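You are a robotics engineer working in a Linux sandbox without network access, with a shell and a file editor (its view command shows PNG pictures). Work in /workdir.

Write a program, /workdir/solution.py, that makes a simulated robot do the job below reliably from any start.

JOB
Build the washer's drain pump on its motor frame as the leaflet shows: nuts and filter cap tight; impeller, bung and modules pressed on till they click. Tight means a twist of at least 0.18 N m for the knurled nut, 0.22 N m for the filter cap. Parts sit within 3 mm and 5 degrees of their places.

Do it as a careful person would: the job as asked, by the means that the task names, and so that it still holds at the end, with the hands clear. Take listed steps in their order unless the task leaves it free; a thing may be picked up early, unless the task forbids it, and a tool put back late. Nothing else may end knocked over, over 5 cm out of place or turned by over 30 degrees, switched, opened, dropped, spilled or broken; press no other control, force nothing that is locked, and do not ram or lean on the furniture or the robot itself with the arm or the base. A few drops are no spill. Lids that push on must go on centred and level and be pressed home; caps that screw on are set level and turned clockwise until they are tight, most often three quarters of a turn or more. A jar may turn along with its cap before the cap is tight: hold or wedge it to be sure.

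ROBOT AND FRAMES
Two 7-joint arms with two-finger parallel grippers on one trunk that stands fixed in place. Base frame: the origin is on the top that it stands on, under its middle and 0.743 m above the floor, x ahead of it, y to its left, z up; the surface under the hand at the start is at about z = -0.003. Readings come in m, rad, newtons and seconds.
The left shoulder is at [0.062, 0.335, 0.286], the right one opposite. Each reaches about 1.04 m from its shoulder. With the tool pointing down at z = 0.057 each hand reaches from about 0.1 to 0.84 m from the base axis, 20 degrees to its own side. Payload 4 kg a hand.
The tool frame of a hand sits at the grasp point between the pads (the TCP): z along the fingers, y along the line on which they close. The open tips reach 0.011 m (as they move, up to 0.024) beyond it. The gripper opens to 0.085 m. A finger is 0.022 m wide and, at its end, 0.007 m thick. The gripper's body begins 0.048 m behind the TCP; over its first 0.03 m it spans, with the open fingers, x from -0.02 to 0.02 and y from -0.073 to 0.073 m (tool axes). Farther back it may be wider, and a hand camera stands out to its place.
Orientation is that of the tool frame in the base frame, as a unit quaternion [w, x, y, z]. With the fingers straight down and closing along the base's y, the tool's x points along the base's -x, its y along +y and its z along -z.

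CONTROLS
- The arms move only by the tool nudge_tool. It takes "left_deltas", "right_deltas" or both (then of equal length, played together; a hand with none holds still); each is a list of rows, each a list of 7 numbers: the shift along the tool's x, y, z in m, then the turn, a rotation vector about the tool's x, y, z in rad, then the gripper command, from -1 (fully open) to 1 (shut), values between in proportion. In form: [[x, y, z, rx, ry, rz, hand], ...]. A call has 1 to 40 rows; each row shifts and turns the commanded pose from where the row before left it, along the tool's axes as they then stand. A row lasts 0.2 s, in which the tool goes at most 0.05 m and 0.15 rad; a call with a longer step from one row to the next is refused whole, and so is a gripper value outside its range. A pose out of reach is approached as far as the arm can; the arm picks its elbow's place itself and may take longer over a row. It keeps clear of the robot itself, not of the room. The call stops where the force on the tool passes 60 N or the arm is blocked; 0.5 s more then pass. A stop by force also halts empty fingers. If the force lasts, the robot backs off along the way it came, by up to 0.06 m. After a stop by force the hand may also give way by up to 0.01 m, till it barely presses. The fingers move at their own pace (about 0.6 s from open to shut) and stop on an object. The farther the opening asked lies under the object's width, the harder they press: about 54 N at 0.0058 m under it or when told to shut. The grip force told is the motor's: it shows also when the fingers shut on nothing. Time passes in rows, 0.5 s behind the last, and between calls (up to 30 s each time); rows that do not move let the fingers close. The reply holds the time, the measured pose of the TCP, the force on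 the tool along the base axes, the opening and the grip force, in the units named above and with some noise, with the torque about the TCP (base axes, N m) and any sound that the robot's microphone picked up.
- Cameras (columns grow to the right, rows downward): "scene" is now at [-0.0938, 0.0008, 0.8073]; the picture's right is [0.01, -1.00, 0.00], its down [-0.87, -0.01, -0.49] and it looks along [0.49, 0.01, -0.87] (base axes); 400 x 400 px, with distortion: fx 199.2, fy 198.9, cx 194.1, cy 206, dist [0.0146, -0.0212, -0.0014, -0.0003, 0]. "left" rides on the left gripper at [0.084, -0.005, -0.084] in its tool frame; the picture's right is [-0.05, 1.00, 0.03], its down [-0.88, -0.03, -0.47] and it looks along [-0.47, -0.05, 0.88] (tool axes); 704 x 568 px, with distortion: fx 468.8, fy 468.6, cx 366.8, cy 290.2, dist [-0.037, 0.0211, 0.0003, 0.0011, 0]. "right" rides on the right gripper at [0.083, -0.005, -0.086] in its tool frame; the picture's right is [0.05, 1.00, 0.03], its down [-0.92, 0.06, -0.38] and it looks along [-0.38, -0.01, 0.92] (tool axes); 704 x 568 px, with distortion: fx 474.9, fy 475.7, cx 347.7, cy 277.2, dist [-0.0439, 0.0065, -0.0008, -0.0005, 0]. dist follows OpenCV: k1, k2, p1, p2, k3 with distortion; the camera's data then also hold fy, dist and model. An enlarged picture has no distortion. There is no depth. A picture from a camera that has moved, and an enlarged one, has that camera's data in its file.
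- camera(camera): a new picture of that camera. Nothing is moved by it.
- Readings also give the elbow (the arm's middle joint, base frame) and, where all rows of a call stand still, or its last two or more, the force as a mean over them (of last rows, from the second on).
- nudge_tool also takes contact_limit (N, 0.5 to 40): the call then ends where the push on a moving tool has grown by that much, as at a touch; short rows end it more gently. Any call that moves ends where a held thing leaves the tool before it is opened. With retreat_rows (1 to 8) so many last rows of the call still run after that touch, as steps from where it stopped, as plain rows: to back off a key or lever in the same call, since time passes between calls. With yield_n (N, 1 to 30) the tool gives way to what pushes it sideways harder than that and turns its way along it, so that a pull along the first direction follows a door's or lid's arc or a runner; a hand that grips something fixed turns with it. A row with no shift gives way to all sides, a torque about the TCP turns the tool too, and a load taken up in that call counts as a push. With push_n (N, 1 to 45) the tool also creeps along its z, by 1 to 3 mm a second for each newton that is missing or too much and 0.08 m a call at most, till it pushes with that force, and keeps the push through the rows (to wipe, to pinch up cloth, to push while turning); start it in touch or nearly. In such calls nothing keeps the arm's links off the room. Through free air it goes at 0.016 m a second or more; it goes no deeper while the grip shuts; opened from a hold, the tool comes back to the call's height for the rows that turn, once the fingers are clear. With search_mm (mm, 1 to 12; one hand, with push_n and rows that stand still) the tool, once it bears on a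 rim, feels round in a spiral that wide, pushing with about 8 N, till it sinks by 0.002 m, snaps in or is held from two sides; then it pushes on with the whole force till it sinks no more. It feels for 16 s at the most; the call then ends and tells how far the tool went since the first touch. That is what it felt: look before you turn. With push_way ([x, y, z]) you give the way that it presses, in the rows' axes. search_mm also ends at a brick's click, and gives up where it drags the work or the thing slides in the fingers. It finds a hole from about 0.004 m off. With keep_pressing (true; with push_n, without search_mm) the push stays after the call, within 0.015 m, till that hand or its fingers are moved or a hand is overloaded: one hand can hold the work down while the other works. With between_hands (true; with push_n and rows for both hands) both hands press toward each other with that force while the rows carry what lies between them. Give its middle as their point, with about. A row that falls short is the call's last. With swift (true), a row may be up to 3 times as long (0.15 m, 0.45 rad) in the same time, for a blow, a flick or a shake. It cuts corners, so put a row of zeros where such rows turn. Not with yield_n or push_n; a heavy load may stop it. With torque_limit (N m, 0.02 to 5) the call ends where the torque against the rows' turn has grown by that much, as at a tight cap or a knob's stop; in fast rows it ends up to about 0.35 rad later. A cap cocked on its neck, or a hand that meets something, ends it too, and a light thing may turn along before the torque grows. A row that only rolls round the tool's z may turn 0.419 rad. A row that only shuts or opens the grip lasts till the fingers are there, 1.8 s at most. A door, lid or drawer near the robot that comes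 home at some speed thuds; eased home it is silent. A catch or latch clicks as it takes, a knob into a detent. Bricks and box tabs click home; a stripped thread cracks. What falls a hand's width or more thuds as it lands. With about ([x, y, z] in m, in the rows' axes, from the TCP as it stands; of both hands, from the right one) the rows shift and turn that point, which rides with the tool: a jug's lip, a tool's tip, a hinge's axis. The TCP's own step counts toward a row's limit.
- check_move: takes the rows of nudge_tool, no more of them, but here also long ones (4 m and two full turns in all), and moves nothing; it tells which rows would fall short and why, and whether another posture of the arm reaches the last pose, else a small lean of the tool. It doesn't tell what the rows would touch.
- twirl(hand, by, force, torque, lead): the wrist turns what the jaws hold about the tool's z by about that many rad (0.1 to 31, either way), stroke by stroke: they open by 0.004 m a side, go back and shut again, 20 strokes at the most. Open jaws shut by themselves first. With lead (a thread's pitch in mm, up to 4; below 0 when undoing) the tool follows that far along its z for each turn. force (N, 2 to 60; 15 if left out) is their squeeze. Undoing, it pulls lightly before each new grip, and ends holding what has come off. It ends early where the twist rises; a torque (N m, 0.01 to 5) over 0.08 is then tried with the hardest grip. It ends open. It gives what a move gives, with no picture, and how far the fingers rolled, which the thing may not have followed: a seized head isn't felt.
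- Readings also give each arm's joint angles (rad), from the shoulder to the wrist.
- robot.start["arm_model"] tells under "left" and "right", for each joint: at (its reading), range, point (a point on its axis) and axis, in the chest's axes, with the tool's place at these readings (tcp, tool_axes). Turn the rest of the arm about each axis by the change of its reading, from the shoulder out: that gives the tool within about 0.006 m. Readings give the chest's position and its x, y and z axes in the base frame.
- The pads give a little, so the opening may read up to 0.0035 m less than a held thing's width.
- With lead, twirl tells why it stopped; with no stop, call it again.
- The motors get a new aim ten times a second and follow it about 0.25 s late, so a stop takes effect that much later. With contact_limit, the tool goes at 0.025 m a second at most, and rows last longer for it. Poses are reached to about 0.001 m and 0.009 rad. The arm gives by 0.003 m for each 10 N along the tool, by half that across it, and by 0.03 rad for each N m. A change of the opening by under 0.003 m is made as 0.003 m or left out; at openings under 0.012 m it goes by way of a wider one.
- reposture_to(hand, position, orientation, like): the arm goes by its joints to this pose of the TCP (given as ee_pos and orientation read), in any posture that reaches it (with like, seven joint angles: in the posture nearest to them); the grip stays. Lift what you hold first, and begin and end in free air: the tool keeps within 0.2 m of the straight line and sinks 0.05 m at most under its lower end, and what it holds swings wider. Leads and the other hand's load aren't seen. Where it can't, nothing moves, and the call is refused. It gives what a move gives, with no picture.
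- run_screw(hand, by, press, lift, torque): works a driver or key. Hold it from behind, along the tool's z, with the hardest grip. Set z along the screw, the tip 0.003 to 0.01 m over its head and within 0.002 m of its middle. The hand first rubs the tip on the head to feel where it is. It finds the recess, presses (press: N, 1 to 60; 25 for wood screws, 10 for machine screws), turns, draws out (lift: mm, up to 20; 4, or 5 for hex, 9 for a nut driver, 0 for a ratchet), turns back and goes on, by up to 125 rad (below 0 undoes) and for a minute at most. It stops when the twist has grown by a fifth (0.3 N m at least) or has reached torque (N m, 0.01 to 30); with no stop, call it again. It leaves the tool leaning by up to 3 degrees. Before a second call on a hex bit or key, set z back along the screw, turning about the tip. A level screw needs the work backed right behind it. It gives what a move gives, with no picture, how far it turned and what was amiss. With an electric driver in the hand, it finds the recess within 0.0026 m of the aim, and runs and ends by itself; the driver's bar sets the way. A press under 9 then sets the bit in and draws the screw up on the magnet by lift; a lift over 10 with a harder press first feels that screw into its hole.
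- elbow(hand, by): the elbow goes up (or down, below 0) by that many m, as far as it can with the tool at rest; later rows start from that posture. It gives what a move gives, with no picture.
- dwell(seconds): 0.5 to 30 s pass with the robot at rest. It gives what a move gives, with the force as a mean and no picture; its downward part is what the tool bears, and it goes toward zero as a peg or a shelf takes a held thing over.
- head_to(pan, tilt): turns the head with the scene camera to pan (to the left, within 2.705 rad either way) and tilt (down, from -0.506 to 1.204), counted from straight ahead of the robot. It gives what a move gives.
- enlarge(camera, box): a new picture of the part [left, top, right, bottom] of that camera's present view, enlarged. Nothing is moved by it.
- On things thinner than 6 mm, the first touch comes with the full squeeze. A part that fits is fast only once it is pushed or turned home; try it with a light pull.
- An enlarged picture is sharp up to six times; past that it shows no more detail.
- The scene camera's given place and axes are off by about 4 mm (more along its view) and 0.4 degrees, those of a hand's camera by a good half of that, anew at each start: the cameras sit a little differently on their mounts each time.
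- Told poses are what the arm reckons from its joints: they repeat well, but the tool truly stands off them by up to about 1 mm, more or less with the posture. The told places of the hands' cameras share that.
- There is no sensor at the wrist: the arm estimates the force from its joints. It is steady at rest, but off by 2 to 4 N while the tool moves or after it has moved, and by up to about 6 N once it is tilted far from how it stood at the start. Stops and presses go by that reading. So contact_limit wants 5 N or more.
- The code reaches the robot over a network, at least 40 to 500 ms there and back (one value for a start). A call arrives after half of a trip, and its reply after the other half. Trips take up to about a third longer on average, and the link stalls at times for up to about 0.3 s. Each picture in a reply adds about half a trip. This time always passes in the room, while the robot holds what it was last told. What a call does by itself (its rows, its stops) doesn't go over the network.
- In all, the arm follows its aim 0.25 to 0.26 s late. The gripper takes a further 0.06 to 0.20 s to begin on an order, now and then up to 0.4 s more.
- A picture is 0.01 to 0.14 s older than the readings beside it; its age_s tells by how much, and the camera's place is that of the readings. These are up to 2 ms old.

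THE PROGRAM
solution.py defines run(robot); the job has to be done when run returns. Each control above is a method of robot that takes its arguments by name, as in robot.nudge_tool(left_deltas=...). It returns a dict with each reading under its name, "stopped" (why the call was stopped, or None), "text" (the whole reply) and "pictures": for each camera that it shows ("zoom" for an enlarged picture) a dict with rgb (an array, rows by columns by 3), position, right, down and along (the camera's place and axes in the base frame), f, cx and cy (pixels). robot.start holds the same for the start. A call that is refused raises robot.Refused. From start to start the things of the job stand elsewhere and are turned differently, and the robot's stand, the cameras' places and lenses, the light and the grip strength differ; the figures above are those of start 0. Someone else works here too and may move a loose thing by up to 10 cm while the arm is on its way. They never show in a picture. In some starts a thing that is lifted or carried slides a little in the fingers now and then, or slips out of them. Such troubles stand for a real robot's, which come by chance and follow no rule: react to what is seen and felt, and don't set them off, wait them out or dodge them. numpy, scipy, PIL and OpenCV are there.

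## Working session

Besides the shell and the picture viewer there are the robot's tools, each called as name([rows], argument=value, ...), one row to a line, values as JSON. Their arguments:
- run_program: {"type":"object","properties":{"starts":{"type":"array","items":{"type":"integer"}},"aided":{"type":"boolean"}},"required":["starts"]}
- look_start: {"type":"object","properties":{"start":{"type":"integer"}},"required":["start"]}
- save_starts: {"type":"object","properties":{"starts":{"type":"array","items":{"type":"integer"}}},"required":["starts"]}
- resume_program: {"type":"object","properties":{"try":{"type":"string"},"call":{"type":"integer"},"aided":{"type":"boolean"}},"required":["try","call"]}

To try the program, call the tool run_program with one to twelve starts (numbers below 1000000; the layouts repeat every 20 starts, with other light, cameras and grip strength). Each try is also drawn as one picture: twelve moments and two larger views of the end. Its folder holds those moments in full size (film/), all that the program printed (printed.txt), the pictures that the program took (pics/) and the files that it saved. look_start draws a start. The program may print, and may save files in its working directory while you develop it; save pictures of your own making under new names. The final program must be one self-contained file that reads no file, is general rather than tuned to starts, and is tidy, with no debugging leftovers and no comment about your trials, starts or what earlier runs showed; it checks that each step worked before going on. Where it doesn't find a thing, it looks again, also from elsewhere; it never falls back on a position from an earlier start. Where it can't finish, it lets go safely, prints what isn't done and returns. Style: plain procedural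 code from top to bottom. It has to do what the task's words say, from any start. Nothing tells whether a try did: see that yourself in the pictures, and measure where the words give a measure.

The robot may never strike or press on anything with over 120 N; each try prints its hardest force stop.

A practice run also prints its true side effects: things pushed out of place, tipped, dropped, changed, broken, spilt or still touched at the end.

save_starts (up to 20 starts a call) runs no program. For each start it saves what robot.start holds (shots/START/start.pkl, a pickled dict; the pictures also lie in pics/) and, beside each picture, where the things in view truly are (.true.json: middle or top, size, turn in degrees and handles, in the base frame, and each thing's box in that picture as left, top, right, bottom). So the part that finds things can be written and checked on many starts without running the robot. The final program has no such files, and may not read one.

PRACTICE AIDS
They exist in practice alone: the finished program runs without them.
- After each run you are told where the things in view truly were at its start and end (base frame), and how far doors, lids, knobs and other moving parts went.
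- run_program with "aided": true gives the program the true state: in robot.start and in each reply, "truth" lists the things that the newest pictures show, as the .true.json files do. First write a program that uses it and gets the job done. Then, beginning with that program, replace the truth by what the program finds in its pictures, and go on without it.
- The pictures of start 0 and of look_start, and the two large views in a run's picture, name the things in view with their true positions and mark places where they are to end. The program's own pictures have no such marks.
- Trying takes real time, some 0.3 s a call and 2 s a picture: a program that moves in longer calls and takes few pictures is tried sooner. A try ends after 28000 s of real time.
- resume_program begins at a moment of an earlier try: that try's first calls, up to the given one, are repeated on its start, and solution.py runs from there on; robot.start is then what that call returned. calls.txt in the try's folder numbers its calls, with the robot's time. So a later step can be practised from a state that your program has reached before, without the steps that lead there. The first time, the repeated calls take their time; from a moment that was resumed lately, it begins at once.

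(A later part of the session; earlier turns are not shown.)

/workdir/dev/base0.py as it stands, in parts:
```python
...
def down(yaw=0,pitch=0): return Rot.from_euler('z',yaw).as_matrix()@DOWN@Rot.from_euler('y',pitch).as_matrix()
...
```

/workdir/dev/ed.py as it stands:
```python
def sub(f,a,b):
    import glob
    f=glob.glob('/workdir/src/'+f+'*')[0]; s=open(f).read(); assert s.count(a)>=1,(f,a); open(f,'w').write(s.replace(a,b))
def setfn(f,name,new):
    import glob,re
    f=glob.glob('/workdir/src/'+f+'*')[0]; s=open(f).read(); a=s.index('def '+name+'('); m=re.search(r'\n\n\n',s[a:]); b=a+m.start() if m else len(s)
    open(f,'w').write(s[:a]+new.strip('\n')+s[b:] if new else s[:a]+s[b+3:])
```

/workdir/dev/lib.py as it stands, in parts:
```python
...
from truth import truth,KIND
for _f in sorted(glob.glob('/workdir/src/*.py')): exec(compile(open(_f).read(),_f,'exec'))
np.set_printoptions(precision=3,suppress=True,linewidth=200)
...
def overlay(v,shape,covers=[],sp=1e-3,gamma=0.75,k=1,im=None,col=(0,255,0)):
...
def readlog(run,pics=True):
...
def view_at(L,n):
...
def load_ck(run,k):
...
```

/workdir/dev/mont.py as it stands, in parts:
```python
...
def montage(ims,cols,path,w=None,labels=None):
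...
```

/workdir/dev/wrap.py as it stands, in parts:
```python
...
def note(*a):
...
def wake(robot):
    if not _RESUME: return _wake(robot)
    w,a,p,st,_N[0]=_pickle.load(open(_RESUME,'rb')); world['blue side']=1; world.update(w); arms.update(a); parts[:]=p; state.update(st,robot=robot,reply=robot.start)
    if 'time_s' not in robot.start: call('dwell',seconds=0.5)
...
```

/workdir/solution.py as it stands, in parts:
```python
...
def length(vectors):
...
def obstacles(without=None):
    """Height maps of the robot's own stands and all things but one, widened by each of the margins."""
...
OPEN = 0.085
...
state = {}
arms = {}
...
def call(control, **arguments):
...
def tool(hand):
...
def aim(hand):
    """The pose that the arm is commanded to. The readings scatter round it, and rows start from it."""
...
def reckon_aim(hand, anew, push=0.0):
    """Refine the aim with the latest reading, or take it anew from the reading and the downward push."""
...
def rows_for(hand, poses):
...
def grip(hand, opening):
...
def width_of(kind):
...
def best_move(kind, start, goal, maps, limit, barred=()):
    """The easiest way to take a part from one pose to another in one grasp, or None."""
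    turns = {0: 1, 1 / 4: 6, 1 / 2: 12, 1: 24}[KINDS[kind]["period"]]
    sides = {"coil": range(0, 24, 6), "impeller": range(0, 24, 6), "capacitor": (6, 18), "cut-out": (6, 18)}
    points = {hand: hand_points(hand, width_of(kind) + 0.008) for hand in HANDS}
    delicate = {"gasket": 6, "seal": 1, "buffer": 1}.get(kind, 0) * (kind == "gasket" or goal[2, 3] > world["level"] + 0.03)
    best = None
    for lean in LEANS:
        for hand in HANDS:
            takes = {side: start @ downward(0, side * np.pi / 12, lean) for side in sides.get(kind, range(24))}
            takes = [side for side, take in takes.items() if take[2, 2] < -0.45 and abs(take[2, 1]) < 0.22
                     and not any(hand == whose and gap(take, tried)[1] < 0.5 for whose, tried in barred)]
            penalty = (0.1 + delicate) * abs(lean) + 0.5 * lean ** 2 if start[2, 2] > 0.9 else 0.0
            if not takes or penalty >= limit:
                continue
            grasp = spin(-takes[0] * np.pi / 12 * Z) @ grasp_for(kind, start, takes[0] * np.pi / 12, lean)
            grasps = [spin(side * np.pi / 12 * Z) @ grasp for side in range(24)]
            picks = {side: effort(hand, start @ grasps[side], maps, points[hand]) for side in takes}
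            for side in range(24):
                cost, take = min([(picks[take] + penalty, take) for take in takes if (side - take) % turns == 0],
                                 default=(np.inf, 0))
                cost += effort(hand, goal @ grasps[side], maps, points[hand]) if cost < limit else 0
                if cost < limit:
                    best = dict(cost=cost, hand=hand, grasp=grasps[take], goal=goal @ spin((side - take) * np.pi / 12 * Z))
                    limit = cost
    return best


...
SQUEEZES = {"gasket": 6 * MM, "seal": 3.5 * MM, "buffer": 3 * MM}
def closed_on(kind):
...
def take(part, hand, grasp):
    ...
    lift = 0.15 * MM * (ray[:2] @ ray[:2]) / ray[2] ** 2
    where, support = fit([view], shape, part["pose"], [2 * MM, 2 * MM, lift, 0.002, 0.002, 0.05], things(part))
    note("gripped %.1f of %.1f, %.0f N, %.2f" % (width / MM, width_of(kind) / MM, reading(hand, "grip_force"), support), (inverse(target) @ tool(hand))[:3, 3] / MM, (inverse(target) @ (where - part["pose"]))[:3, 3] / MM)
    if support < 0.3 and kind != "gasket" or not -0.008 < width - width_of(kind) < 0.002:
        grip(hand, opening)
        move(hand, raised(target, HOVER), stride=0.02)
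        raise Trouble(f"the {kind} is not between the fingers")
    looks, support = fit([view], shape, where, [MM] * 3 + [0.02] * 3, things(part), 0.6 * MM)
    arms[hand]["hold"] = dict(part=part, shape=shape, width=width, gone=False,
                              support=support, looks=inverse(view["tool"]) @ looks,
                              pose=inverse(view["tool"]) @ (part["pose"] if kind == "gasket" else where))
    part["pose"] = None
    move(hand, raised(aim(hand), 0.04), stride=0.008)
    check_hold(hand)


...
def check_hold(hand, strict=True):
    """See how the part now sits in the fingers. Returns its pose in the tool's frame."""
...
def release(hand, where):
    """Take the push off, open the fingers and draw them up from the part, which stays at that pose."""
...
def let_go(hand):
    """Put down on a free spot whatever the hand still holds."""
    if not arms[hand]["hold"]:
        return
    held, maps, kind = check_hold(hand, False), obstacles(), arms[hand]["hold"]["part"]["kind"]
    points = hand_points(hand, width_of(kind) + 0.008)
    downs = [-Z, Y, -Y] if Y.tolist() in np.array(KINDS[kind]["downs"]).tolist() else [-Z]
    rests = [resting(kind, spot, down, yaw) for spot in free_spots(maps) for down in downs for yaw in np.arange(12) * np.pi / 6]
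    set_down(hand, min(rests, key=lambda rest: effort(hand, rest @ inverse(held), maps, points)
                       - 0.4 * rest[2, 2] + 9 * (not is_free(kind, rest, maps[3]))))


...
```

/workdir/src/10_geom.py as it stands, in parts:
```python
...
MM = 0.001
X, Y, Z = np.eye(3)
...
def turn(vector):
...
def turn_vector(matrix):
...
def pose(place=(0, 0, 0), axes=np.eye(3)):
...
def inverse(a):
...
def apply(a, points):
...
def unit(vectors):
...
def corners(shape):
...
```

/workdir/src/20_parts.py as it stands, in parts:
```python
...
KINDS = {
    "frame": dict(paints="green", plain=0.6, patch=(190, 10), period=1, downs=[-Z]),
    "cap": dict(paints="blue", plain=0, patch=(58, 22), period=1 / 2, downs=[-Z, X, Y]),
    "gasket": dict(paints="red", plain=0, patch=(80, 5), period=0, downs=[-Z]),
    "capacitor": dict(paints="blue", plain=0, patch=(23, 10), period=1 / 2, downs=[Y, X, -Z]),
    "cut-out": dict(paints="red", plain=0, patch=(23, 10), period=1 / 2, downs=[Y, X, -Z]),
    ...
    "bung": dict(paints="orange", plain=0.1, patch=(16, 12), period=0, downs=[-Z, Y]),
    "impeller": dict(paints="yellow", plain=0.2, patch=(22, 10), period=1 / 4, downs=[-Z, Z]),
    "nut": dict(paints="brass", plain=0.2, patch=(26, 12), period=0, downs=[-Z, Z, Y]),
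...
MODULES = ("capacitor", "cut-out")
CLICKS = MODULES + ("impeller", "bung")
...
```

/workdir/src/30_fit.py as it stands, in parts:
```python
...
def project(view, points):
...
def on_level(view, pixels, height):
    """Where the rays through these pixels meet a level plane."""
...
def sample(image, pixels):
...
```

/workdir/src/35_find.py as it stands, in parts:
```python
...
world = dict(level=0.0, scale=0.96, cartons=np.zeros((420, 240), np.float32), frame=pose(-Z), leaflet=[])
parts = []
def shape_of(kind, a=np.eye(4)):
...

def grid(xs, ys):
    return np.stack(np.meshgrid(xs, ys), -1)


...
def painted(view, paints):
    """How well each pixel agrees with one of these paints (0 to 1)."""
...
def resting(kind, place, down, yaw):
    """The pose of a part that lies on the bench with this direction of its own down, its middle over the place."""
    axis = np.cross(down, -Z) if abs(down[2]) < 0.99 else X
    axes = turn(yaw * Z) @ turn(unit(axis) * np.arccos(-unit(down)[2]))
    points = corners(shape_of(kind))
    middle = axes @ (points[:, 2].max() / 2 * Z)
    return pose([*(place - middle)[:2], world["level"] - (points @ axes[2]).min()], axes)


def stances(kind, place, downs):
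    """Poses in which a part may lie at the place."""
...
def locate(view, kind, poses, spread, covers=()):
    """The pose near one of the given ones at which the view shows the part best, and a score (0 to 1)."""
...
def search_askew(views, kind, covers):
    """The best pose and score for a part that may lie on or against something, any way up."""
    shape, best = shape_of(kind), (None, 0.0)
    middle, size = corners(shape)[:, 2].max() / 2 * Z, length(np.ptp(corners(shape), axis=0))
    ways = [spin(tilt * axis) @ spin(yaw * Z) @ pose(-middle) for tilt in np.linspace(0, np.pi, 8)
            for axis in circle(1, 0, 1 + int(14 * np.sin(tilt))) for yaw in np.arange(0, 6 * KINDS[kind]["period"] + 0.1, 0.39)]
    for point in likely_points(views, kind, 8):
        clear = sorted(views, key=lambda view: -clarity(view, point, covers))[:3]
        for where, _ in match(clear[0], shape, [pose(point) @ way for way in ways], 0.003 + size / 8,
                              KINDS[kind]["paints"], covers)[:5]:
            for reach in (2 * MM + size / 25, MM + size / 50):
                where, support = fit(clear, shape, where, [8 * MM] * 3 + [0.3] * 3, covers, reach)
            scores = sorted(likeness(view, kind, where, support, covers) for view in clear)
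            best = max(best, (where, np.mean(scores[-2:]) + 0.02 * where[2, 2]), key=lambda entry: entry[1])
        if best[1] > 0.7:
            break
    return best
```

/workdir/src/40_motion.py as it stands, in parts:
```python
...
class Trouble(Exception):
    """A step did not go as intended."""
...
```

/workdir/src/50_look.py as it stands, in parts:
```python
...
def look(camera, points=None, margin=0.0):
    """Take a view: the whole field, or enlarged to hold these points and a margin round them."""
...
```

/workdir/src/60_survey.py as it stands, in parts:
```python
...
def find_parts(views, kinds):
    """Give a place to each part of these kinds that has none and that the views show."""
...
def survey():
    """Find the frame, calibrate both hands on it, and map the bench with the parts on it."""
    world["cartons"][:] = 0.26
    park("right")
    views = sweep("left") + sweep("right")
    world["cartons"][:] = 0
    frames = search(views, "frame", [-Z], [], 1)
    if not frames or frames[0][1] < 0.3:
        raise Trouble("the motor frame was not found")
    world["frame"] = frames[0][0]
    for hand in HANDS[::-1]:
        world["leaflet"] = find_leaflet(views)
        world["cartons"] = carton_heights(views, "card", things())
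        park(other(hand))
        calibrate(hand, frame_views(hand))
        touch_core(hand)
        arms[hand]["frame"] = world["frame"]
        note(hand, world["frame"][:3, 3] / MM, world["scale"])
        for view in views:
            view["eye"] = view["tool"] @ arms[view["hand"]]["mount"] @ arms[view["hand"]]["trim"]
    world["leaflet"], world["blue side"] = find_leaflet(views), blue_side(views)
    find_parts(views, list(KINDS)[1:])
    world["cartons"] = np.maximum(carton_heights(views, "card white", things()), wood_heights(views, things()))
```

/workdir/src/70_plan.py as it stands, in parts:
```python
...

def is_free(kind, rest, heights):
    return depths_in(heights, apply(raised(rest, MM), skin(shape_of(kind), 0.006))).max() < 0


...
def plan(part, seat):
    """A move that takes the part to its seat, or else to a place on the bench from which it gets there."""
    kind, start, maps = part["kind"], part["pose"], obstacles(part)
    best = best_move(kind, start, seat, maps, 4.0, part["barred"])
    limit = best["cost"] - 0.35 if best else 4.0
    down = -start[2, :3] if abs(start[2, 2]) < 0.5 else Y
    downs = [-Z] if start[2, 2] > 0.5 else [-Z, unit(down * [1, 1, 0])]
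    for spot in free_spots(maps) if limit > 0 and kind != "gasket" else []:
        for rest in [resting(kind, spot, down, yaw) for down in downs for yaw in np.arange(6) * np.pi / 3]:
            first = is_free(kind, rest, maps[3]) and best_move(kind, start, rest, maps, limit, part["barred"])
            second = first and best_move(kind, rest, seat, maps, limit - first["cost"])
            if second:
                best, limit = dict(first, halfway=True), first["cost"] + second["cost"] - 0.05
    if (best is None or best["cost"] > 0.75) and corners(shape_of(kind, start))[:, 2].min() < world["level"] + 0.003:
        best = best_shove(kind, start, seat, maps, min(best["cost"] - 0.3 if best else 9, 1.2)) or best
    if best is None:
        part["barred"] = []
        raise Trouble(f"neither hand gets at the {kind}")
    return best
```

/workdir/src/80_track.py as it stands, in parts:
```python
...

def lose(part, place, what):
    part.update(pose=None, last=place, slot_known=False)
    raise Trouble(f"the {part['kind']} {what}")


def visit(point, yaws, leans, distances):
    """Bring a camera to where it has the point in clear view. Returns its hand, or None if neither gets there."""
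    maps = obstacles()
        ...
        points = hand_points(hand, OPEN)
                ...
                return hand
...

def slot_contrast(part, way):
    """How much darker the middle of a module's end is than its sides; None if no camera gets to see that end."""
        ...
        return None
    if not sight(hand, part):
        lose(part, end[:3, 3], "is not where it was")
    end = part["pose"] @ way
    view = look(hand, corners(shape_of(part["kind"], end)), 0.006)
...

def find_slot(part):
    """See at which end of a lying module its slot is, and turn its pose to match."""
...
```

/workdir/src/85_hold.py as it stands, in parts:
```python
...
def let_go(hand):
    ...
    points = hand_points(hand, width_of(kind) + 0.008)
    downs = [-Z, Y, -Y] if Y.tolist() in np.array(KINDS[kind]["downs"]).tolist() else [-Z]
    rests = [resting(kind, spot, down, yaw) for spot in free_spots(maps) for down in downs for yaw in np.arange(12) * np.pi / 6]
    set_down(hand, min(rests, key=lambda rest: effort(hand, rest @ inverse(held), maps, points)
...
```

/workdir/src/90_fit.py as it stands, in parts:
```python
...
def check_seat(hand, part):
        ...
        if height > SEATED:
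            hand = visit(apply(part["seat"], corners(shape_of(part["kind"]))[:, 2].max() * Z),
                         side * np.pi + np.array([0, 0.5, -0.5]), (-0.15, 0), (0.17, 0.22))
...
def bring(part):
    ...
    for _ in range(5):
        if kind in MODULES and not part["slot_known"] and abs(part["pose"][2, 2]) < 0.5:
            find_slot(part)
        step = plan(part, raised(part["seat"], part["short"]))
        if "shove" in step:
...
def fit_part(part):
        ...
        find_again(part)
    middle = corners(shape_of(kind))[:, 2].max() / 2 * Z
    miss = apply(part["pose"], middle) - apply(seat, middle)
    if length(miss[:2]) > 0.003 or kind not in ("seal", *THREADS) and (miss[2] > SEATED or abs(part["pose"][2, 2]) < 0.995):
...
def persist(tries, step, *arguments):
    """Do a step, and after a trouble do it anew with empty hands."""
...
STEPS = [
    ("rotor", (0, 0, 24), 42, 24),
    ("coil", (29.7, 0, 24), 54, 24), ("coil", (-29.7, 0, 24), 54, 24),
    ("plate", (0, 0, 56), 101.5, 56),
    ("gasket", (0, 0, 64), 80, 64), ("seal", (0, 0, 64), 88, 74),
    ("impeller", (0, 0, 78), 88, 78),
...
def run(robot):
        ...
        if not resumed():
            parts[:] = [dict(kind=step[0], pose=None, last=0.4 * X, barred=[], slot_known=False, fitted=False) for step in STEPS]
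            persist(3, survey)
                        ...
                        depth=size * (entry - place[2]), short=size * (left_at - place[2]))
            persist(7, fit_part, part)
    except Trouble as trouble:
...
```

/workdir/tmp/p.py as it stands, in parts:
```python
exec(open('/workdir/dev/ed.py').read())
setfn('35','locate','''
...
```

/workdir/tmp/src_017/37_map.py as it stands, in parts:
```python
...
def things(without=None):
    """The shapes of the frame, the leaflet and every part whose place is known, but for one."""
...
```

```bash
cd /workdir && grep -E "sight (filter|bung|impeller|nut|cap |housing)" runs/030_start55/notes.txt | cut -c1-40; python dev/show.py 030_start55 320 $(grep -E "sight (filter|bung|impeller|nut|cap |housing)" runs/030_start55/notes.txt | sed 's/^\[\([0-9]*\).*/\1/') 56:518 48:309 56:195 2>&1 | tail -1
```

```text
[296 495s] sight impeller left 0.96 [-0.
[324 549s] sight housing right 0.61 [-0.
[408 678s] sight nut right 0.98 [ 0.81 -
[445 890s] sight nut right 0.98 [ 0.43  
[482 1107s] sight filter right 0.87 [-0.
[511 1145s] sight cap right 0.66 [ 0.13 
[647 1416s] sight bung right 0.88 [-0.14
```

View /workdir/tmp/a.png

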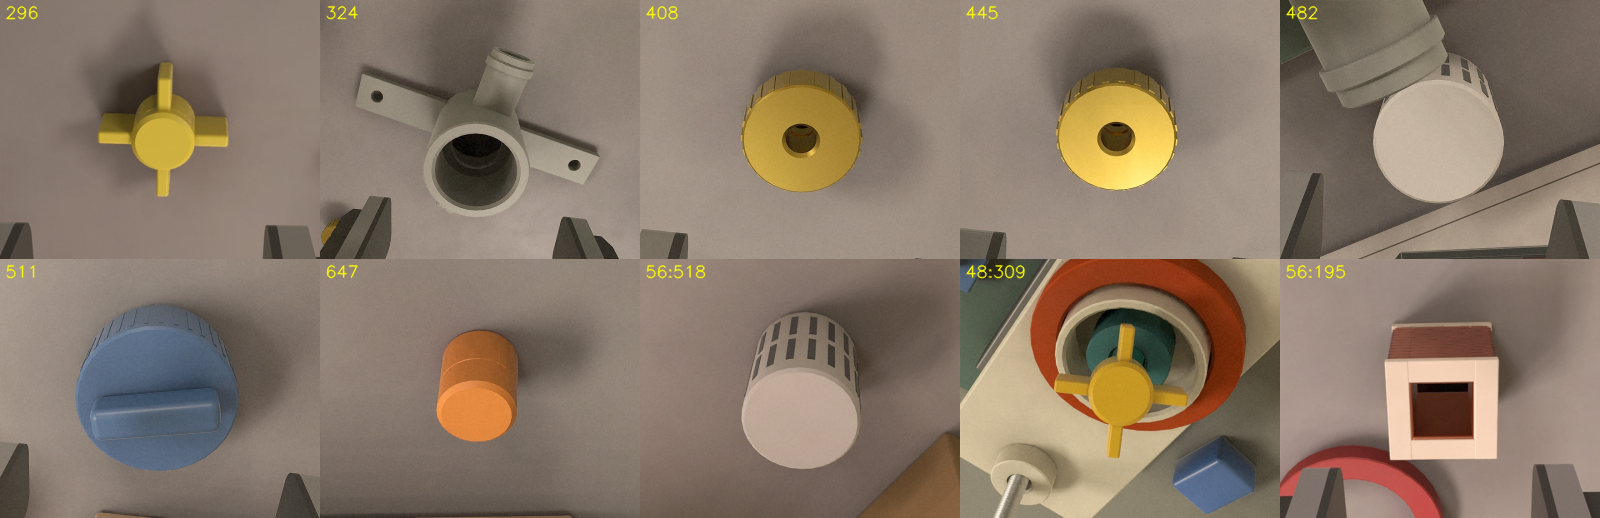

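```bash
cd /workdir && python - <<'E'
exec(open('dev/ed.py').read())
import re,glob
setfn('80','slot_contrast','''
def foot_mark(part, way):
    """How clearly an end of a part shows a dark socket, or a coil's copper; None if no camera gets to see that end."""
    kind, end = part["kind"], part["pose"] @ way
    if end[2, 2] > 0.4:
        return None
    yaws = np.arctan2(end[1, 2], end[0, 2]) + np.array([0, 0.4, -0.4, 0.7, -0.7]) * (1 if end[2, 2] > -0.9 else 4)
    hand = visit(end[:3, 3], yaws, np.array([-0.3, 0]) - 0.4 * end[2, 2], (0.2, 0.3))
    if hand is None:
        return None
    view = sight(hand, part)
    spots = np.arange(-8, 9)[:, None] * X + np.arange(-1, 2)[:, None, None] * Y
    size = world["scale"] * MM * {"coil": 1.5, "impeller": 0.75, "bung": 0.8}.get(kind, 1)
    pixels = project(view, apply(part["pose"] @ way, size * spots))
    light, sides = sample(view["tones"][..., 0], pixels).mean(0), [0, 1, -2, -1]
    note("pic foot", kind, "%.2f %.2f" % (light[sides].mean() - light[5:-5].mean(), sample(painted(view, "copper"), pixels)[:, sides].mean()))
    return 0.3 * sample(painted(view, "copper"), pixels)[:, sides].mean() if kind == "coil" else light[sides].mean() - light[5:-5].mean()
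''')
setfn('80','find_slot','''
def examine(part):
    """See from near by on which face a part lies and which of its ends is its foot."""
    kind, downs = part["kind"], KINDS[part["kind"]]["downs"]
    middle = apply(part["pose"], middle_of(kind))
    hand = len(downs) > 1 and on_bench(part) and visit(middle, np.arange(8) * np.pi / 4, (-0.1, 0.1), (0.18, 0.26))
    if hand:
        view = look(hand, corners(shape_of(kind, part["pose"])), 0.016)
        found = [locate(view, kind, poses, 0.01, things(part)) for poses in [[part["pose"]]] + [stances(kind, middle, [down]) for down in downs]]
        note("pic stances", kind, np.array([score for _, score in found]), "up %.1f" % part["pose"][2, 2])
        part["pose"] = max(found, key=lambda entry: entry[1])[0]
    part["examined"] = True
    if kind in CLICKS + ("coil",):
        axis = Y if abs(part["pose"][2, 2]) > 0.7 else part["pose"][2, :3] * (X + Y)
        axis = unit(np.round(axis) if KINDS[kind]["period"] else axis)
        flip = pose(2 * middle_of(kind), turn(np.pi * (Y if kind in MODULES and axis[1] else axis)))
        marks = [foot_mark(part, way) for way in (np.eye(4), flip)]
        part["examined"] = marks != [None, None]
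        here, there = (0.15 if mark is None else mark for mark in marks)
        if there > here:
            part["pose"] = part["pose"] @ flip
''')
setfn('80','sight','''
def middle_of(kind):
    return corners(shape_of(kind))[:, 2].max() / 2 * Z


def on_bench(part):
    return corners(shape_of(part["kind"], part["pose"]))[:, 2].min() < world["level"] + 0.003


def lose(part, place, what):
    part.update(pose=None, last=place, examined=False)
    raise Trouble(f"the {part['kind']} {what}")


def sight(hand, part):
    """Look at a part from where the hand is and refine its pose. Returns the view."""
    kind, expected = part["kind"], part["pose"]
    view = look(hand, corners(shape_of(kind, expected)), 0.014)
    part["pose"], score = locate(view, kind, [expected], 0.008, things(part))
    note("sight", kind, hand, "%.2f" % score, (part["pose"][:3, 3] - expected[:3, 3]) / MM, np.degrees(turn_vector(part["pose"] @ inverse(expected))))
    if score < 0.42:
        lose(part, expected[:3, 3], "is not where it was")
    return view
''')
s=open('src/80_track.py').read()
a=s.index('def lose(part, place, what):\n    part.update(pose=None, last=place, slot_known=False)'); b=s.index('def visit')
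s=s[:a]+s[b:]
# middle_of belongs with shape_of
a=s.index('def middle_of'); b=s.index('def on_bench'); m=s[a:b]; s=s[:a]+s[b:]
open('src/80_track.py','w').write(s)
sub('35','def grid(',m+'def grid(')
sub('35','''    points = corners(shape_of(kind))
    middle = axes @ (points[:, 2].max() / 2 * Z)
    return pose([*(place - middle)[:2], world["level"] - (points @ axes[2]).min()], axes)''','''    return pose([*(place - axes @ middle_of(kind))[:2], world["level"] - (corners(shape_of(kind)) @ axes[2]).min()], axes)''')
sub('35','middle, size = corners(shape)[:, 2].max() / 2 * Z,','middle, size = middle_of(kind),')
sub('90','''    middle = corners(shape_of(kind))[:, 2].max() / 2 * Z
    miss = apply(part["pose"], middle) - apply(seat, middle)''','''    miss = apply(part["pose"] - seat, middle_of(kind))''')
sub('90','corners(shape_of(part["kind"]))[:, 2].max() * Z','2 * middle_of(part["kind"])')
sub('70','corners(shape_of(kind, start))[:, 2].min() < world["level"] + 0.003','on_bench(part)')
sub('85','''    if not sight(hand, part):
        lose(part, part["pose"][:3, 3], "is not where it was")
''','''    sight(hand, part)
''')
sub('85','''    if not sight(hand, part):
        lose(part, expected[:3, 3], "is not where it was")
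''','''    sight(hand, part)
''')
sub('90','''        if kind in MODULES and not part["slot_known"] and abs(part["pose"][2, 2]) < 0.5:
            find_slot(part)
''','''        if not part["examined"]:
            examine(part)
''')
sub('90','barred=[], slot_known=False, fitted=False) for step in STEPS]','barred=[], examined=False, fitted=False) for step in STEPS]')
sub('60','''    find_parts(views, list(KINDS)[1:])
''','''    find_parts(views, list(KINDS)[1:])
    for part in parts:
        part["examined"] = part["pose"] is not None and part["pose"][2, 2] > 0.9 and part["kind"] not in MODULES
''')
for f in glob.glob('src/*.py'):
    s=open(f).read(); open(f,'w').write(s.replace('slot_known','examined'))
sub('20','patch=(22, 10), period=1 / 4, downs=[-Z, Z])','patch=(22, 10), period=1 / 4, downs=[-Z, Z, unit(X + Y)])')
sub('70','''    down = -start[2, :3] if abs(start[2, 2]) < 0.5 else Y
    downs = [-Z] if start[2, 2] > 0.5 else [-Z, unit(down * [1, 1, 0])]
''','''    downs = [-Z] if start[2, 2] > 0.5 else [-Z] + sides_of(kind)
''')
sub('70','def is_free(','''def sides_of(kind):
    """The direction, if any, that is best down when a part is laid on its side."""
    return [down for down in KINDS[kind]["downs"] if down[2] == 0][:1]


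def is_free(''')
sub('85','''    downs = [-Z, Y, -Y] if Y.tolist() in np.array(KINDS[kind]["downs"]).tolist() else [-Z]
''','''    downs = [-Z] + [turn(angle * Z) @ side for side in sides_of(kind)
                    for angle in np.arange(0, 6.2, 2 * np.pi * (KINDS[kind]["period"] or 1 / 12))]
''')
sub('90','persist(7, fit_part','persist(10, fit_part')
E
sed -i "s/parts\[:\]=p;/parts[:]=p; [q.setdefault('examined',q['kind'] not in MODULES) for q in p];/" dev/wrap.py
cat > dev/t20.py <<'E'
exec(open('/workdir/dev/lib.py').read())
ims=[]
for run,k,n,place in [('030_start52',1,145,(0.31,-0.08)),('030_start52',1,191,(0.38,-0.03)),('030_start57',1,148,(0.37,0.02)),('030_start57',1,271,(0.19,-0.07)),('030_start57',1,122,(0.367,-0.005))]:
    L=readlog(run); load_ck(run,k); part=parts[k]; kind=part['kind']; v=view_at(L,n)
    middle=on_level(v,np.array(v['rgb'].shape[1::-1])/2,world['level']+0.014); t=time.time()
    found=[locate(v,kind,stances(kind,middle,[d]),0.01,things(part)) for d in KINDS[kind]['downs']]
    w=max(found,key=lambda e:e[1])[0]
    spots = np.arange(-8, 9)[:, None] * X + np.arange(-1, 2)[:, None, None] * Y
    print(run,n,np.array([s for _,s in found]),time.time()-t,[sample(painted(v,'copper'),project(v,apply(w@pose(h*middle_of(kind)),1.5*MM*world['scale']*spots)))[:,[0,1,-1,-2]].mean() for h in (0,2)])
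    ims.append(overlay(v,shape_of(kind,w)))
montage(ims,5,'/workdir/tmp/a.png',320)
E
python dev/t20.py; grep -n "def plan" -A22 src/70_plan.py | head -8
```

```text
030_start52 145 [0.473 0.848] 0.6948375701904297 [np.float32(0.0), np.float32(0.0)]
030_start52 191 [0.37  0.958] 0.7687788009643555 [np.float32(0.38827872), np.float32(0.0)]
030_start57 148 [0.512 0.973] 0.7053616046905518 [np.float32(0.0), np.float32(1.0)]
030_start57 271 [0.63  0.963] 0.72005295753479 [np.float32(1.0), np.float32(1.0)]
030_start57 122 [0.968 0.518] 0.6876182556152344 [np.float32(1.0), np.float32(0.0)]
130:def plan(part, seat):
131-    """A move that takes the part to its seat, or else to a place on the bench from which it gets there."""
132-    kind, start, maps = part["kind"], part["pose"], obstacles(part)
133-    best = best_move(kind, start, seat, maps, 4.0, part["barred"])
134-    limit = best["cost"] - 0.35 if best else 4.0
135-    downs = [-Z] if start[2, 2] > 0.5 else [-Z] + sides_of(kind)
136-    for spot in free_spots(maps) if limit > 0 and kind != "gasket" else []:
137-        for rest in [resting(kind, spot, down, yaw) for down in downs for yaw in np.arange(6) * np.pi / 3]:
```

```bash
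cd /workdir && python - <<'E'
exec(open('dev/ed.py').read())
sub('80','''        axis = Y if abs(part["pose"][2, 2]) > 0.7 else part["pose"][2, :3] * (X + Y)
        axis = unit(np.round(axis) if KINDS[kind]["period"] else axis)
        flip = pose(2 * middle_of(kind), turn(np.pi * (Y if kind in MODULES and axis[1] else axis)))
''','''        flip = pose(2 * middle_of(kind), turn(np.pi * Y))
''')
E
python - <<'E'
import json,glob,collections
D=collections.defaultdict(list)
for s in range(20):
    T={}
    for f in glob.glob(f'/workdir/shots/{s}/**/*.true.json',recursive=True):
        j=json.load(open(f)); j=j if isinstance(j,list) else j.get('things',j)
        for t in j: T[t['name']]=t
    for n,t in T.items():
        if 'size' in t: D[n].append(round(t['size'][2]*1000))
for n,v in D.items(): print(n,v)
E
grep -n "width_of\|closed_on" src/*.py | cut -c1-170
```

```text
magnet rotor [63, 60, 63, 59, 62, 60, 60, 62, 60, 63, 62, 63, 61, 61, 63, 62, 60, 59, 60]
copper coil [28, 26, 27, 26, 27, 26, 26, 27, 26, 28, 27, 28, 27, 27, 27, 27, 26, 26, 26]
bearing plate [21, 20, 21, 19, 20, 20, 20, 20, 20, 21, 21, 21, 20, 20, 21, 20, 20, 19, 20]
shaft seal [11, 10, 11, 10, 10, 10, 11, 10, 11, 11, 11, 11, 11, 11, 11, 10, 10, 10]
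pump housing [61, 58, 61, 58, 60, 58, 58, 60, 58, 61, 61, 61, 59, 59, 61, 60, 58, 57, 58]
rubber buffer [9, 8, 9, 8, 9, 8, 8, 8, 9, 9, 9, 9, 9, 9, 9, 8, 8, 8]
lint filter [44, 42, 44, 42, 43, 42, 42, 43, 42, 44, 44, 44, 43, 43, 44, 44, 42, 42, 42]
impeller [14, 13, 14, 13, 13, 13, 13, 14, 13, 14, 14, 13, 13, 14, 14, 13, 13, 13]
knurled nut [15, 14, 15, 14, 14, 14, 14, 14, 14, 15, 15, 15, 14, 14, 15, 15, 14, 14, 14]
filter cap [41, 39, 41, 39, 40, 40, 39, 41, 39, 41, 41, 41, 40, 40, 41, 41, 39, 39, 40]
drain bung [18, 17, 18, 17, 17, 17, 17, 18, 18, 17, 17, 18, 17, 17, 17, 17]
cut-out module [26, 24, 25, 24, 25, 24, 24, 25, 24, 26, 25, 26, 25, 26, 25, 24, 24, 25]
capacitor module [26, 25, 24, 24, 25, 26, 25, 25, 25]
leaflet [257, 261]
ribbed rest [12]
drive belt pack [59]
src/70_plan.py:17:def width_of(kind):
src/70_plan.py:53:    points = {hand: hand_points(hand, width_of(kind) + 0.008) for hand in HANDS}
src/85_hold.py:7:def closed_on(kind):
src/85_hold.py:8:    return width_of(kind) - SQUEEZES.get(kind, 0.01)
src/85_hold.py:13:    strain = np.clip(0.75 * (1 - width / width_of(kind)), 0, 0.05) * (kind in SQUEEZES)
src/85_hold.py:20:    kind, opening = part["kind"], width_of(part["kind"]) + 0.008
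src/85_hold.py:35:        move(hand, raised(target, tool(hand)[2, 3] - target[2, 3] + tip_reach(closed_on(kind)) - tip_reach(opening) + 0.5 * MM))
src/85_hold.py:36:    width = grip(hand, closed_on(kind))
src/85_hold.py:42:    note("gripped %.1f of %.1f, %.0f N, %.2f" % (width / MM, width_of(kind) / MM, reading(hand, "grip_force"), support), (inverse(target) @ tool(hand))[
src/85_hold.py:43:    if support < 0.3 and kind != "gasket" or not -0.008 < width - width_of(kind) < 0.002:
src/85_hold.py:131:    grip(hand, width_of(part["kind"]) + (0.026 if part["kind"] == "gasket" else 0.008))
src/85_hold.py:150:    points = hand_points(hand, width_of(kind) + 0.008)
src/90_fit.py:53:        grip(hand, width_of(kind) - 2.5 * MM)
src/90_fit.py:143:    height, opening = (GRIPS[kind][1] - GRIPS[kind][2]) * MM * world["scale"], width_of(kind) + 0.008
src/90_fit.py:144:    hand, target = stand_over(part, height + tip_reach(width_of(kind)) - tip_reach(opening), opening)
src/90_fit.py:153:    grip(hand, width_of(kind) + 0.012)
```

```bash
cd /workdir && python - <<'E'
exec(open('dev/ed.py').read())
sub('70','''    sides = {"coil": range(0, 24, 6), "impeller": range(0, 24, 6), "capacitor": (6, 18), "cut-out": (6, 18)}
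''','''    sides = range(0, 24, {"coil": 6, "impeller": 6 if abs(start[2, 2]) > 0.5 else 3}.get(kind, 1))
    if kind in MODULES:
        sides = (6, 18) if abs(start[2, 0]) < 0.7 else (0, 12)
''')
sub('70','for side in sides.get(kind, range(24))}','for side in sides}')
setfn('85','closed_on','')
sub('85','''    kind, opening = part["kind"], width_of(part["kind"]) + 0.008
''','''    kind, opening = part["kind"], width_of(part["kind"]) + 0.008
    span = np.ptp(corners(shape_of(kind)) @ grasp[:3, 1]) if kind in CLICKS else width_of(kind)
    closed = max(span - SQUEEZES.get(kind, 0.01), 0)
''')
sub('85','closed_on(kind)','closed')
sub('85','not -0.008 < width - width_of(kind) < 0.002','not -0.008 < width - span < 0.002')
sub('85','width / MM, width_of(kind) / MM,','width / MM, span / MM,')
sub('85','''    held, maps, kind = check_hold(hand, False), obstacles(), arms[hand]["hold"]["part"]["kind"]
''','''    held, maps, kind = check_hold(hand, False), obstacles(), arms[hand]["hold"]["part"]["kind"]
    arms[hand]["hold"]["tries"] += 1
    if arms[hand]["hold"]["tries"] > 2:
        return release(hand, tool(hand) @ held)
''')
sub('85','width=width, gone=False,','width=width, gone=False, tries=0,')
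sub('85','"""Put down on a free spot whatever the hand still holds."""','"""Put down on a free spot whatever the hand still holds; what does not come away is left where it is."""')
E
cat > dev/drop.py <<'E'

# ---- dev: drop each listed part once while it is carried
_rng=np.random.default_rng()
_dropped=set(); _cruise=cruise; _fit_part=fit_part
def cruise(hand,poses,opening=None):
    hold=arms[hand]['hold']
    k=hold and [i for i,p in enumerate(parts) if p is hold['part']][0]
    if not hold or k in _dropped or k not in _DROP or length((poses[-1]-aim(hand))[:2,3])<0.05: return _cruise(hand,poses,opening)
    _dropped.add(k); r=int(_rng.integers(0,max(1,int(0.7*len(poses))))); closed=arms[hand]['opening']
    poses=poses[:r+3]; rows=rows_for(hand,poses)
    for row in rows[r:]: row[6]=1-2*min(hold['width']+0.016,OPEN)/OPEN
    call('nudge_tool',**{f'{hand}_deltas':rows[:40]}); reckon_aim(hand,True)
    note('@@@@ DROP',hold['part']['kind'],tool(hand)[:3,3],state['reply'].get('heard')); grip(hand,closed); hold['gone']=True
    raise Trouble('dropped on purpose')
E
./mk; cat dev/drop.py >> solution.py; echo "_DROP=set(range(17))" >> solution.py
```

```text
(no output)
```

run_program(starts=[2,4,5,6,9,11,0,1], aided=true)

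```text
start 2: the program ran to its end; ended at 1429 s after 529 calls; force stops 0; side effects: none; picture: runs/031_start2/film.png
truly, at the start (base frame, m): magnet rotor middle [0.355, -0.176, 0.029], turned -24.0 degrees; copper coil middle [0.233, 0.324, 0.011], turned -47.0 degrees; copper coil middle [0.294, 0.254, 0.011], turned 158.0 degrees; bearing plate middle [0.418, 0.385, 0.015], turned 79.0 degrees; shaft seal middle [0.233, -0.025, 0.003], turned -83.0 degrees; housing gasket middle [0.091, 0.163, 0.001]; pump housing middle [0.462, -0.152, 0.028], turned -91.0 degrees; rubber buffer middle [0.327, 0.109, 0.002], turned -53.0 degrees; rubber buffer middle [0.366, -0.308, 0.002], turned 133.0 degrees; lint filter middle [0.645, 0.282, 0.019], turned -77.0 degrees; impeller middle [0.224, 0.035, 0.004], turned -60.0 degrees; knurled nut middle [0.355, -0.089, 0.005], turned -11.0 degrees; knurled nut middle [0.166, 0.223, 0.005], turned 154.0 degrees; filter cap middle [0.503, -0.306, 0.018], turned -119.0 degrees; drain bung middle [0.338, 0.029, 0.006], turned 66.0 degrees; cut-out module middle [0.496, -0.249, 0.005], turned -175.0 degrees
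truly, at the end (base frame, m): magnet rotor middle [0.445, 0.067, 0.052], turned 97.0 degrees; copper coil middle [0.445, 0.039, 0.035], turned 2.0 degrees; copper coil middle [0.382, 0.067, 0.021], turned 128.0 degrees; bearing plate middle [0.418, 0.385, 0.015], turned 79.0 degrees; shaft seal middle [0.233, -0.025, 0.003], turned -83.0 degrees; housing gasket middle [0.091, 0.163, 0.001]; pump housing middle [0.462, -0.152, 0.028], turned -91.0 degrees; rubber buffer middle [0.327, 0.109, 0.002], turned -53.0 degrees; rubber buffer middle [0.366, -0.308, 0.002], turned 133.0 degrees; lint filter middle [0.645, 0.282, 0.019], turned -77.0 degrees; impeller middle [0.224, 0.035, 0.004], turned -60.0 degrees; knurled nut middle [0.349, -0.096, 0.005], turned -30.0 degrees; knurled nut middle [0.166, 0.223, 0.005], turned 154.0 degrees; filter cap middle [0.503, -0.306, 0.018], turned -119.0 degrees; drain bung middle [0.338, 0.029, 0.006], turned 66.0 degrees; cut-out module middle [0.496, -0.249, 0.005], turned -175.0 degrees
Gave up, as neither hand gets at the coil. Not fitted: coil, plate, gasket, seal, impeller, housing, buffer, buffer, nut, nut, filter, cap, capacitor, cut-out, bung

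start 4: the program ran to its end; ended at 722 s after 431 calls; force stops 0; side effects: none; picture: runs/031_start4/film.png
truly, at the start (base frame, m): 
truly, at the end (base frame, m): magnet rotor middle [0.472, 0.089, 0.051], turned -102.0 degrees; copper coil middle [0.475, 0.118, 0.034], turned 84.0 degrees; copper coil middle [0.469, 0.061, 0.034], turned -6.0 degrees; bearing plate middle [0.415, 0.222, 0.008], turned 56.0 degrees; shaft seal middle [0.494, 0.302, 0.004], turned -51.0 degrees; housing gasket middle [0.186, 0.326, 0.002]; pump housing middle [0.415, -0.089, 0.028], turned 164.0 degrees; rubber buffer middle [0.34, 0.277, 0.003], turned -111.0 degrees; rubber buffer middle [0.298, -0.325, 0.003], turned 126.0 degrees; lint filter middle [0.484, 0.235, 0.02], turned -65.0 degrees; impeller middle [0.419, 0.312, 0.005], turned 156.0 degrees; knurled nut middle [0.236, 0.078, 0.006], turned -25.0 degrees; knurled nut middle [0.156, -0.263, 0.006], turned 55.0 degrees; filter cap middle [0.459, -0.298, 0.018], turned 150.0 degrees; cut-out module middle [0.332, 0.078, 0.006], turned 132.0 degrees; capacitor module middle [0.315, 0.142, 0.006], turned -1.0 degrees
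Gave up, as the plate is not between the fingers. Not fitted: plate, gasket, seal, impeller, housing, buffer, buffer, nut, nut, filter, cap, capacitor, cut-out, bung

start 5: the program ran to its end; ended at 3741 s after 1616 calls; force stops 0; side effects: none; picture: runs/031_start5/film.png
truly, at the start (base frame, m): magnet rotor middle [0.304, -0.404, 0.024], turned -23.0 degrees; copper coil middle [0.336, -0.073, 0.006], turned -33.0 degrees; bearing plate middle [0.591, 0.231, 0.011], turned -17.0 degrees; housing gasket middle [0.135, -0.06, -0.004]; pump housing middle [0.443, -0.368, 0.023], turned -90.0 degrees; rubber buffer middle [0.325, -0.281, -0.003], turned 166.0 degrees; lint filter middle [0.441, 0.037, 0.015], turned 160.0 degrees; impeller middle [0.515, 0.07, 0.0], turned 121.0 degrees; knurled nut middle [0.241, -0.415, 0.0], turned -75.0 degrees; knurled nut middle [0.207, -0.189, 0.0], turned -160.0 degrees; filter cap middle [0.32, -0.162, 0.013], turned -124.0 degrees; drain bung middle [0.538, -0.099, 0.002], turned 2.0 degrees; cut-out module middle [0.236, -0.1, 0.0], turned -20.0 degrees; capacitor module middle [0.585, -0.42, 0.0], turned -148.0 degrees; leaflet middle [0.682, -0.129, 0.121], turned -97.0 degrees; ribbed rest middle [0.48, 0.239, -0.001], turned -154.0 degrees
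truly, at the end (base frame, m): 
Gave up, as no grasp takes the impeller to its seat. Not fitted: impeller, housing, buffer, buffer, nut, nut, filter, cap, capacitor, cut-out, bung

start 6: the program ran to its end; ended at 741 s after 429 calls; force stops 0; side effects: none; picture: runs/031_start6/film.png
truly, at the start (base frame, m): magnet rotor middle [0.419, 0.307, 0.028], turned -91.0 degrees; copper coil middle [0.56, -0.021, 0.011], turned 114.0 degrees; copper coil middle [0.268, 0.148, 0.011], turned -18.0 degrees; bearing plate middle [0.336, 0.395, 0.007], turned -25.0 degrees; shaft seal middle [0.514, -0.189, 0.003], turned -1.0 degrees; housing gasket middle [0.258, -0.009, 0.001]; pump housing middle [0.609, -0.368, 0.027], turned 86.0 degrees; rubber buffer middle [0.262, -0.129, 0.002], turned 82.0 degrees; lint filter middle [0.404, -0.256, 0.019], turned 97.0 degrees; impeller middle [0.394, -0.159, 0.004], turned 90.0 degrees; knurled nut middle [0.31, -0.11, 0.005], turned 35.0 degrees; knurled nut middle [0.338, -0.054, 0.005], turned 137.0 degrees; filter cap middle [0.262, -0.329, 0.017], turned -170.0 degrees; drain bung middle [0.243, 0.077, 0.006], turned 136.0 degrees; cut-out module middle [0.404, 0.139, 0.005], turned 132.0 degrees; capacitor module middle [0.464, -0.395, 0.005], turned -109.0 degrees
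truly, at the end (base frame, m): magnet rotor middle [0.482, -0.007, 0.05], turned -4.0 degrees; copper coil middle [0.48, -0.036, 0.033], turned 86.0 degrees; copper coil middle [0.484, 0.021, 0.033], turned -4.0 degrees; bearing plate middle [0.406, 0.333, 0.014], turned -3.0 degrees; shaft seal middle [0.514, -0.189, 0.003], turned -1.0 degrees; housing gasket middle [0.258, -0.009, 0.001]; pump housing middle [0.609, -0.368, 0.027], turned 86.0 degrees; rubber buffer middle [0.262, -0.129, 0.002], turned 82.0 degrees; lint filter middle [0.404, -0.256, 0.019], turned 97.0 degrees; impeller middle [0.394, -0.159, 0.004], turned 90.0 degrees; knurled nut middle [0.31, -0.11, 0.005], turned 35.0 degrees; knurled nut middle [0.338, -0.054, 0.005], turned 137.0 degrees; filter cap middle [0.262, -0.329, 0.017], turned -170.0 degrees; drain bung middle [0.243, 0.077, 0.006], turned 136.0 degrees; cut-out module middle [0.404, 0.139, 0.005], turned 132.0 degrees; capacitor module middle [0.464, -0.395, 0.005], turned -109.0 degrees
Gave up, as the plate is not where it was. Not fitted: plate, gasket, seal, impeller, housing, buffer, buffer, nut, nut, filter, cap, capacitor, cut-out, bung

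start 9: the program ran to its end; ended at 3123 s after 1540 calls; force stops 0; side effects: none; picture: runs/031_start9/film.png
truly, at the start (base frame, m): magnet rotor middle [0.243, 0.104, 0.02], turned 21.0 degrees; copper coil middle [0.356, -0.103, 0.004], turned -34.0 degrees; copper coil middle [0.246, -0.319, 0.004], turned -78.0 degrees; bearing plate middle [0.471, 0.427, 0.009], turned -18.0 degrees; shaft seal middle [0.321, -0.026, -0.004], turned -102.0 degrees; housing gasket middle [0.35, 0.287, -0.006]; pump housing middle [0.563, -0.27, 0.019], turned 152.0 degrees; rubber buffer middle [0.346, 0.086, -0.005], turned 2.0 degrees; rubber buffer middle [0.346, 0.043, -0.005], turned 17.0 degrees; lint filter middle [0.514, 0.259, 0.012], turned 171.0 degrees; impeller middle [0.386, 0.042, -0.003], turned -142.0 degrees; knurled nut middle [0.387, 0.192, -0.002], turned 66.0 degrees; knurled nut middle [0.429, 0.335, -0.002], turned 99.0 degrees; filter cap middle [0.273, 0.32, 0.01], turned 125.0 degrees; drain bung middle [0.257, -0.064, -0.001], turned 43.0 degrees; cut-out module middle [0.45, -0.053, -0.002], turned -102.0 degrees
truly, at the end (base frame, m): bearing plate middle [0.473, 0.058, 0.053], turned -95.0 degrees; housing gasket middle [0.473, 0.058, 0.053]; pump housing middle [0.563, -0.27, 0.019], turned 152.0 degrees; lint filter middle [0.514, 0.259, 0.012], turned 171.0 degrees; impeller middle [0.239, 0.042, 0.002], turned -104.0 degrees; knurled nut middle [0.387, 0.192, -0.002], turned 66.0 degrees; knurled nut middle [0.429, 0.335, -0.002], turned 99.0 degrees; filter cap middle [0.273, 0.32, 0.01], turned 125.0 degrees; cut-out module middle [0.45, -0.053, -0.002], turned -102.0 degrees; capacitor module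 middle [0.47, -0.095, -0.002], turned -18.0 degrees; drain hose pack middle [0.373, 0.6, 0.022], turned -84.0 degrees; drive belt pack middle [0.269, -0.452, 0.022], turned -103.0 degrees
Gave up, as the impeller does not go on. Not fitted: impeller, housing, buffer, buffer, nut, nut, filter, cap, capacitor, cut-out, bung

start 11: the program ran to its end; ended at 1449 s after 753 calls; force stops 0; side effects: none; picture: runs/031_start11/film.png
truly, at the start (base frame, m): magnet rotor middle [0.444, -0.009, 0.029], turned -173.0 degrees; copper coil middle [0.306, 0.369, 0.011], turned 153.0 degrees; copper coil middle [0.347, -0.105, 0.011], turned -177.0 degrees; bearing plate middle [0.245, 0.198, 0.008], turned 166.0 degrees; shaft seal middle [0.495, -0.227, 0.003], turned 43.0 degrees; housing gasket middle [0.212, 0.45, 0.001]; pump housing middle [0.542, -0.063, 0.028], turned 21.0 degrees; rubber buffer middle [0.453, -0.151, 0.002], turned -92.0 degrees; rubber buffer middle [0.291, -0.062, 0.002], turned -80.0 degrees; lint filter middle [0.189, 0.08, 0.02], turned -84.0 degrees; impeller middle [0.325, 0.054, 0.005], turned -168.0 degrees; knurled nut middle [0.511, -0.284, 0.005], turned 130.0 degrees; knurled nut middle [0.542, 0.04, 0.005], turned -175.0 degrees; filter cap middle [0.606, -0.183, 0.018], turned 55.0 degrees; cut-out module middle [0.465, 0.357, 0.005], turned -54.0 degrees; capacitor module middle [0.353, 0.415, 0.005], turned -57.0 degrees
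truly, at the end (base frame, m): magnet rotor middle [0.451, 0.14, 0.052], turned -123.0 degrees; copper coil middle [0.455, 0.111, 0.035], turned -83.0 degrees; bearing plate middle [0.452, 0.141, 0.063], turned 97.0 degrees; shaft seal middle [0.451, 0.14, 0.066], turned -115.0 degrees; housing gasket middle [0.45, 0.139, 0.064]; pump housing middle [0.452, 0.139, 0.098], turned -84.0 degrees; rubber buffer middle [0.459, 0.076, 0.078], turned 37.0 degrees; rubber buffer middle [0.409, 0.054, 0.012], turned -53.0 degrees; lint filter middle [0.173, 0.071, 0.02], turned -84.0 degrees; impeller middle [0.451, 0.14, 0.081], turned -173.0 degrees; knurled nut middle [0.511, -0.284, 0.005], turned 130.0 degrees; knurled nut middle [0.542, 0.04, 0.005], turned -175.0 degrees; filter cap middle [0.606, -0.183, 0.018], turned 55.0 degrees; drain bung middle [0.257, 0.269, 0.007], turned -151.0 degrees; cut-out module middle [0.465, 0.357, 0.005], turned -54.0 degrees; capacitor module middle [0.353, 0.415, 0.005], turned -57.0 degrees
Gave up, as neither hand gets at the buffer. Not fitted: buffer, nut, nut, filter, cap, capacitor, cut-out, bung

start 0: the program ran to its end; ended at 252 s after 120 calls; force stops 0; side effects: none; picture: runs/031_start0/film.png
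truly, at the start (base frame, m): magnet rotor middle [0.548, 0.143, 0.029], turned -99.0 degrees; copper coil middle [0.515, -0.181, 0.011], turned 139.0 degrees; copper coil middle [0.634, -0.453, 0.011], turned 159.0 degrees; bearing plate middle [0.255, 0.31, 0.008], turned -103.0 degrees; shaft seal middle [0.437, -0.479, 0.003], turned -131.0 degrees; housing gasket middle [0.351, 0.165, 0.001]; pump housing middle [0.342, -0.029, 0.028], turned -139.0 degrees; rubber buffer middle [0.442, 0.163, 0.002], turned 29.0 degrees; lint filter middle [0.35, -0.299, 0.019], turned 68.0 degrees; impeller middle [0.353, -0.165, 0.004], turned 74.0 degrees; knurled nut middle [0.204, 0.179, 0.005], turned -17.0 degrees; knurled nut middle [0.548, -0.154, 0.005], turned 23.0 degrees; filter cap middle [0.433, -0.202, 0.018], turned -67.0 degrees; drain bung middle [0.376, 0.076, 0.006], turned 44.0 degrees; cut-out module middle [0.434, -0.27, 0.005], turned -12.0 degrees; capacitor module middle [0.352, -0.216, 0.005], turned 132.0 degrees
truly, at the end (base frame, m): magnet rotor middle [0.4, 0.298, 0.008], turned 78.0 degrees; copper coil middle [0.515, -0.181, 0.011], turned 139.0 degrees; copper coil middle [0.634, -0.453, 0.011], turned 159.0 degrees; bearing plate middle [0.255, 0.31, 0.008], turned -103.0 degrees; shaft seal middle [0.437, -0.479, 0.003], turned -131.0 degrees; housing gasket middle [0.35, 0.165, 0.001]; pump housing middle [0.342, -0.029, 0.028], turned -139.0 degrees; rubber buffer middle [0.442, 0.163, 0.002], turned 29.0 degrees; rubber buffer middle [0.296, -0.331, 0.002], turned -78.0 degrees; lint filter middle [0.35, -0.299, 0.019], turned 68.0 degrees; impeller middle [0.353, -0.165, 0.004], turned 74.0 degrees; knurled nut middle [0.204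, 0.179, 0.005], turned -17.0 degrees; knurled nut middle [0.548, -0.154, 0.005], turned 23.0 degrees; filter cap middle [0.433, -0.202, 0.018], turned -67.0 degrees; drain bung middle [0.376, 0.076, 0.006], turned 44.0 degrees; cut-out module middle [0.434, -0.27, 0.005], turned -12.0 degrees
Gave up, as neither hand gets at the rotor. Not fitted: rotor, coil, coil, plate, gasket, seal, impeller, housing, buffer, buffer, nut, nut, filter, cap, capacitor, cut-out, bung

start 1: the program ran to its end; ended at 776 s after 426 calls; force stops 0; side effects: none; picture: runs/031_start1/film.png
truly, at the start (base frame, m): magnet rotor middle [0.215, -0.096, 0.022], turned -88.0 degrees; copper coil middle [0.717, -0.303, 0.005], turned 85.0 degrees; copper coil middle [0.409, 0.209, 0.005], turned 84.0 degrees; bearing plate middle [0.426, 0.344, 0.014], turned -88.0 degrees; shaft seal middle [0.302, 0.122, -0.003], turned -171.0 degrees; housing gasket middle [0.267, 0.35, -0.005]; pump housing middle [0.553, -0.228, 0.021], turned -91.0 degrees; rubber buffer middle [0.339, -0.111, -0.004], turned -176.0 degrees; rubber buffer middle [0.386, 0.038, -0.004], turned -23.0 degrees; lint filter middle [0.458, -0.358, 0.013], turned 115.0 degrees; impeller middle [0.483, 0.159, -0.001], turned 136.0 degrees; knurled nut middle [0.473, -0.294, -0.001], turned -116.0 degrees; knurled nut middle [0.239, -0.174, -0.001], turned -133.0 degrees; filter cap middle [0.37, -0.032, 0.012], turned 61.0 degrees; drain bung middle [0.309, 0.193, 0.001], turned -63.0 degrees; cut-out module middle [0.243, 0.167, -0.001], turned -96.0 degrees
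truly, at the end (base frame, m): 
Gave up, as the plate is not between the fingers. Not fitted: plate, gasket, seal, impeller, housing, buffer, buffer, nut, nut, filter, cap, capacitor, cut-out, bung
```

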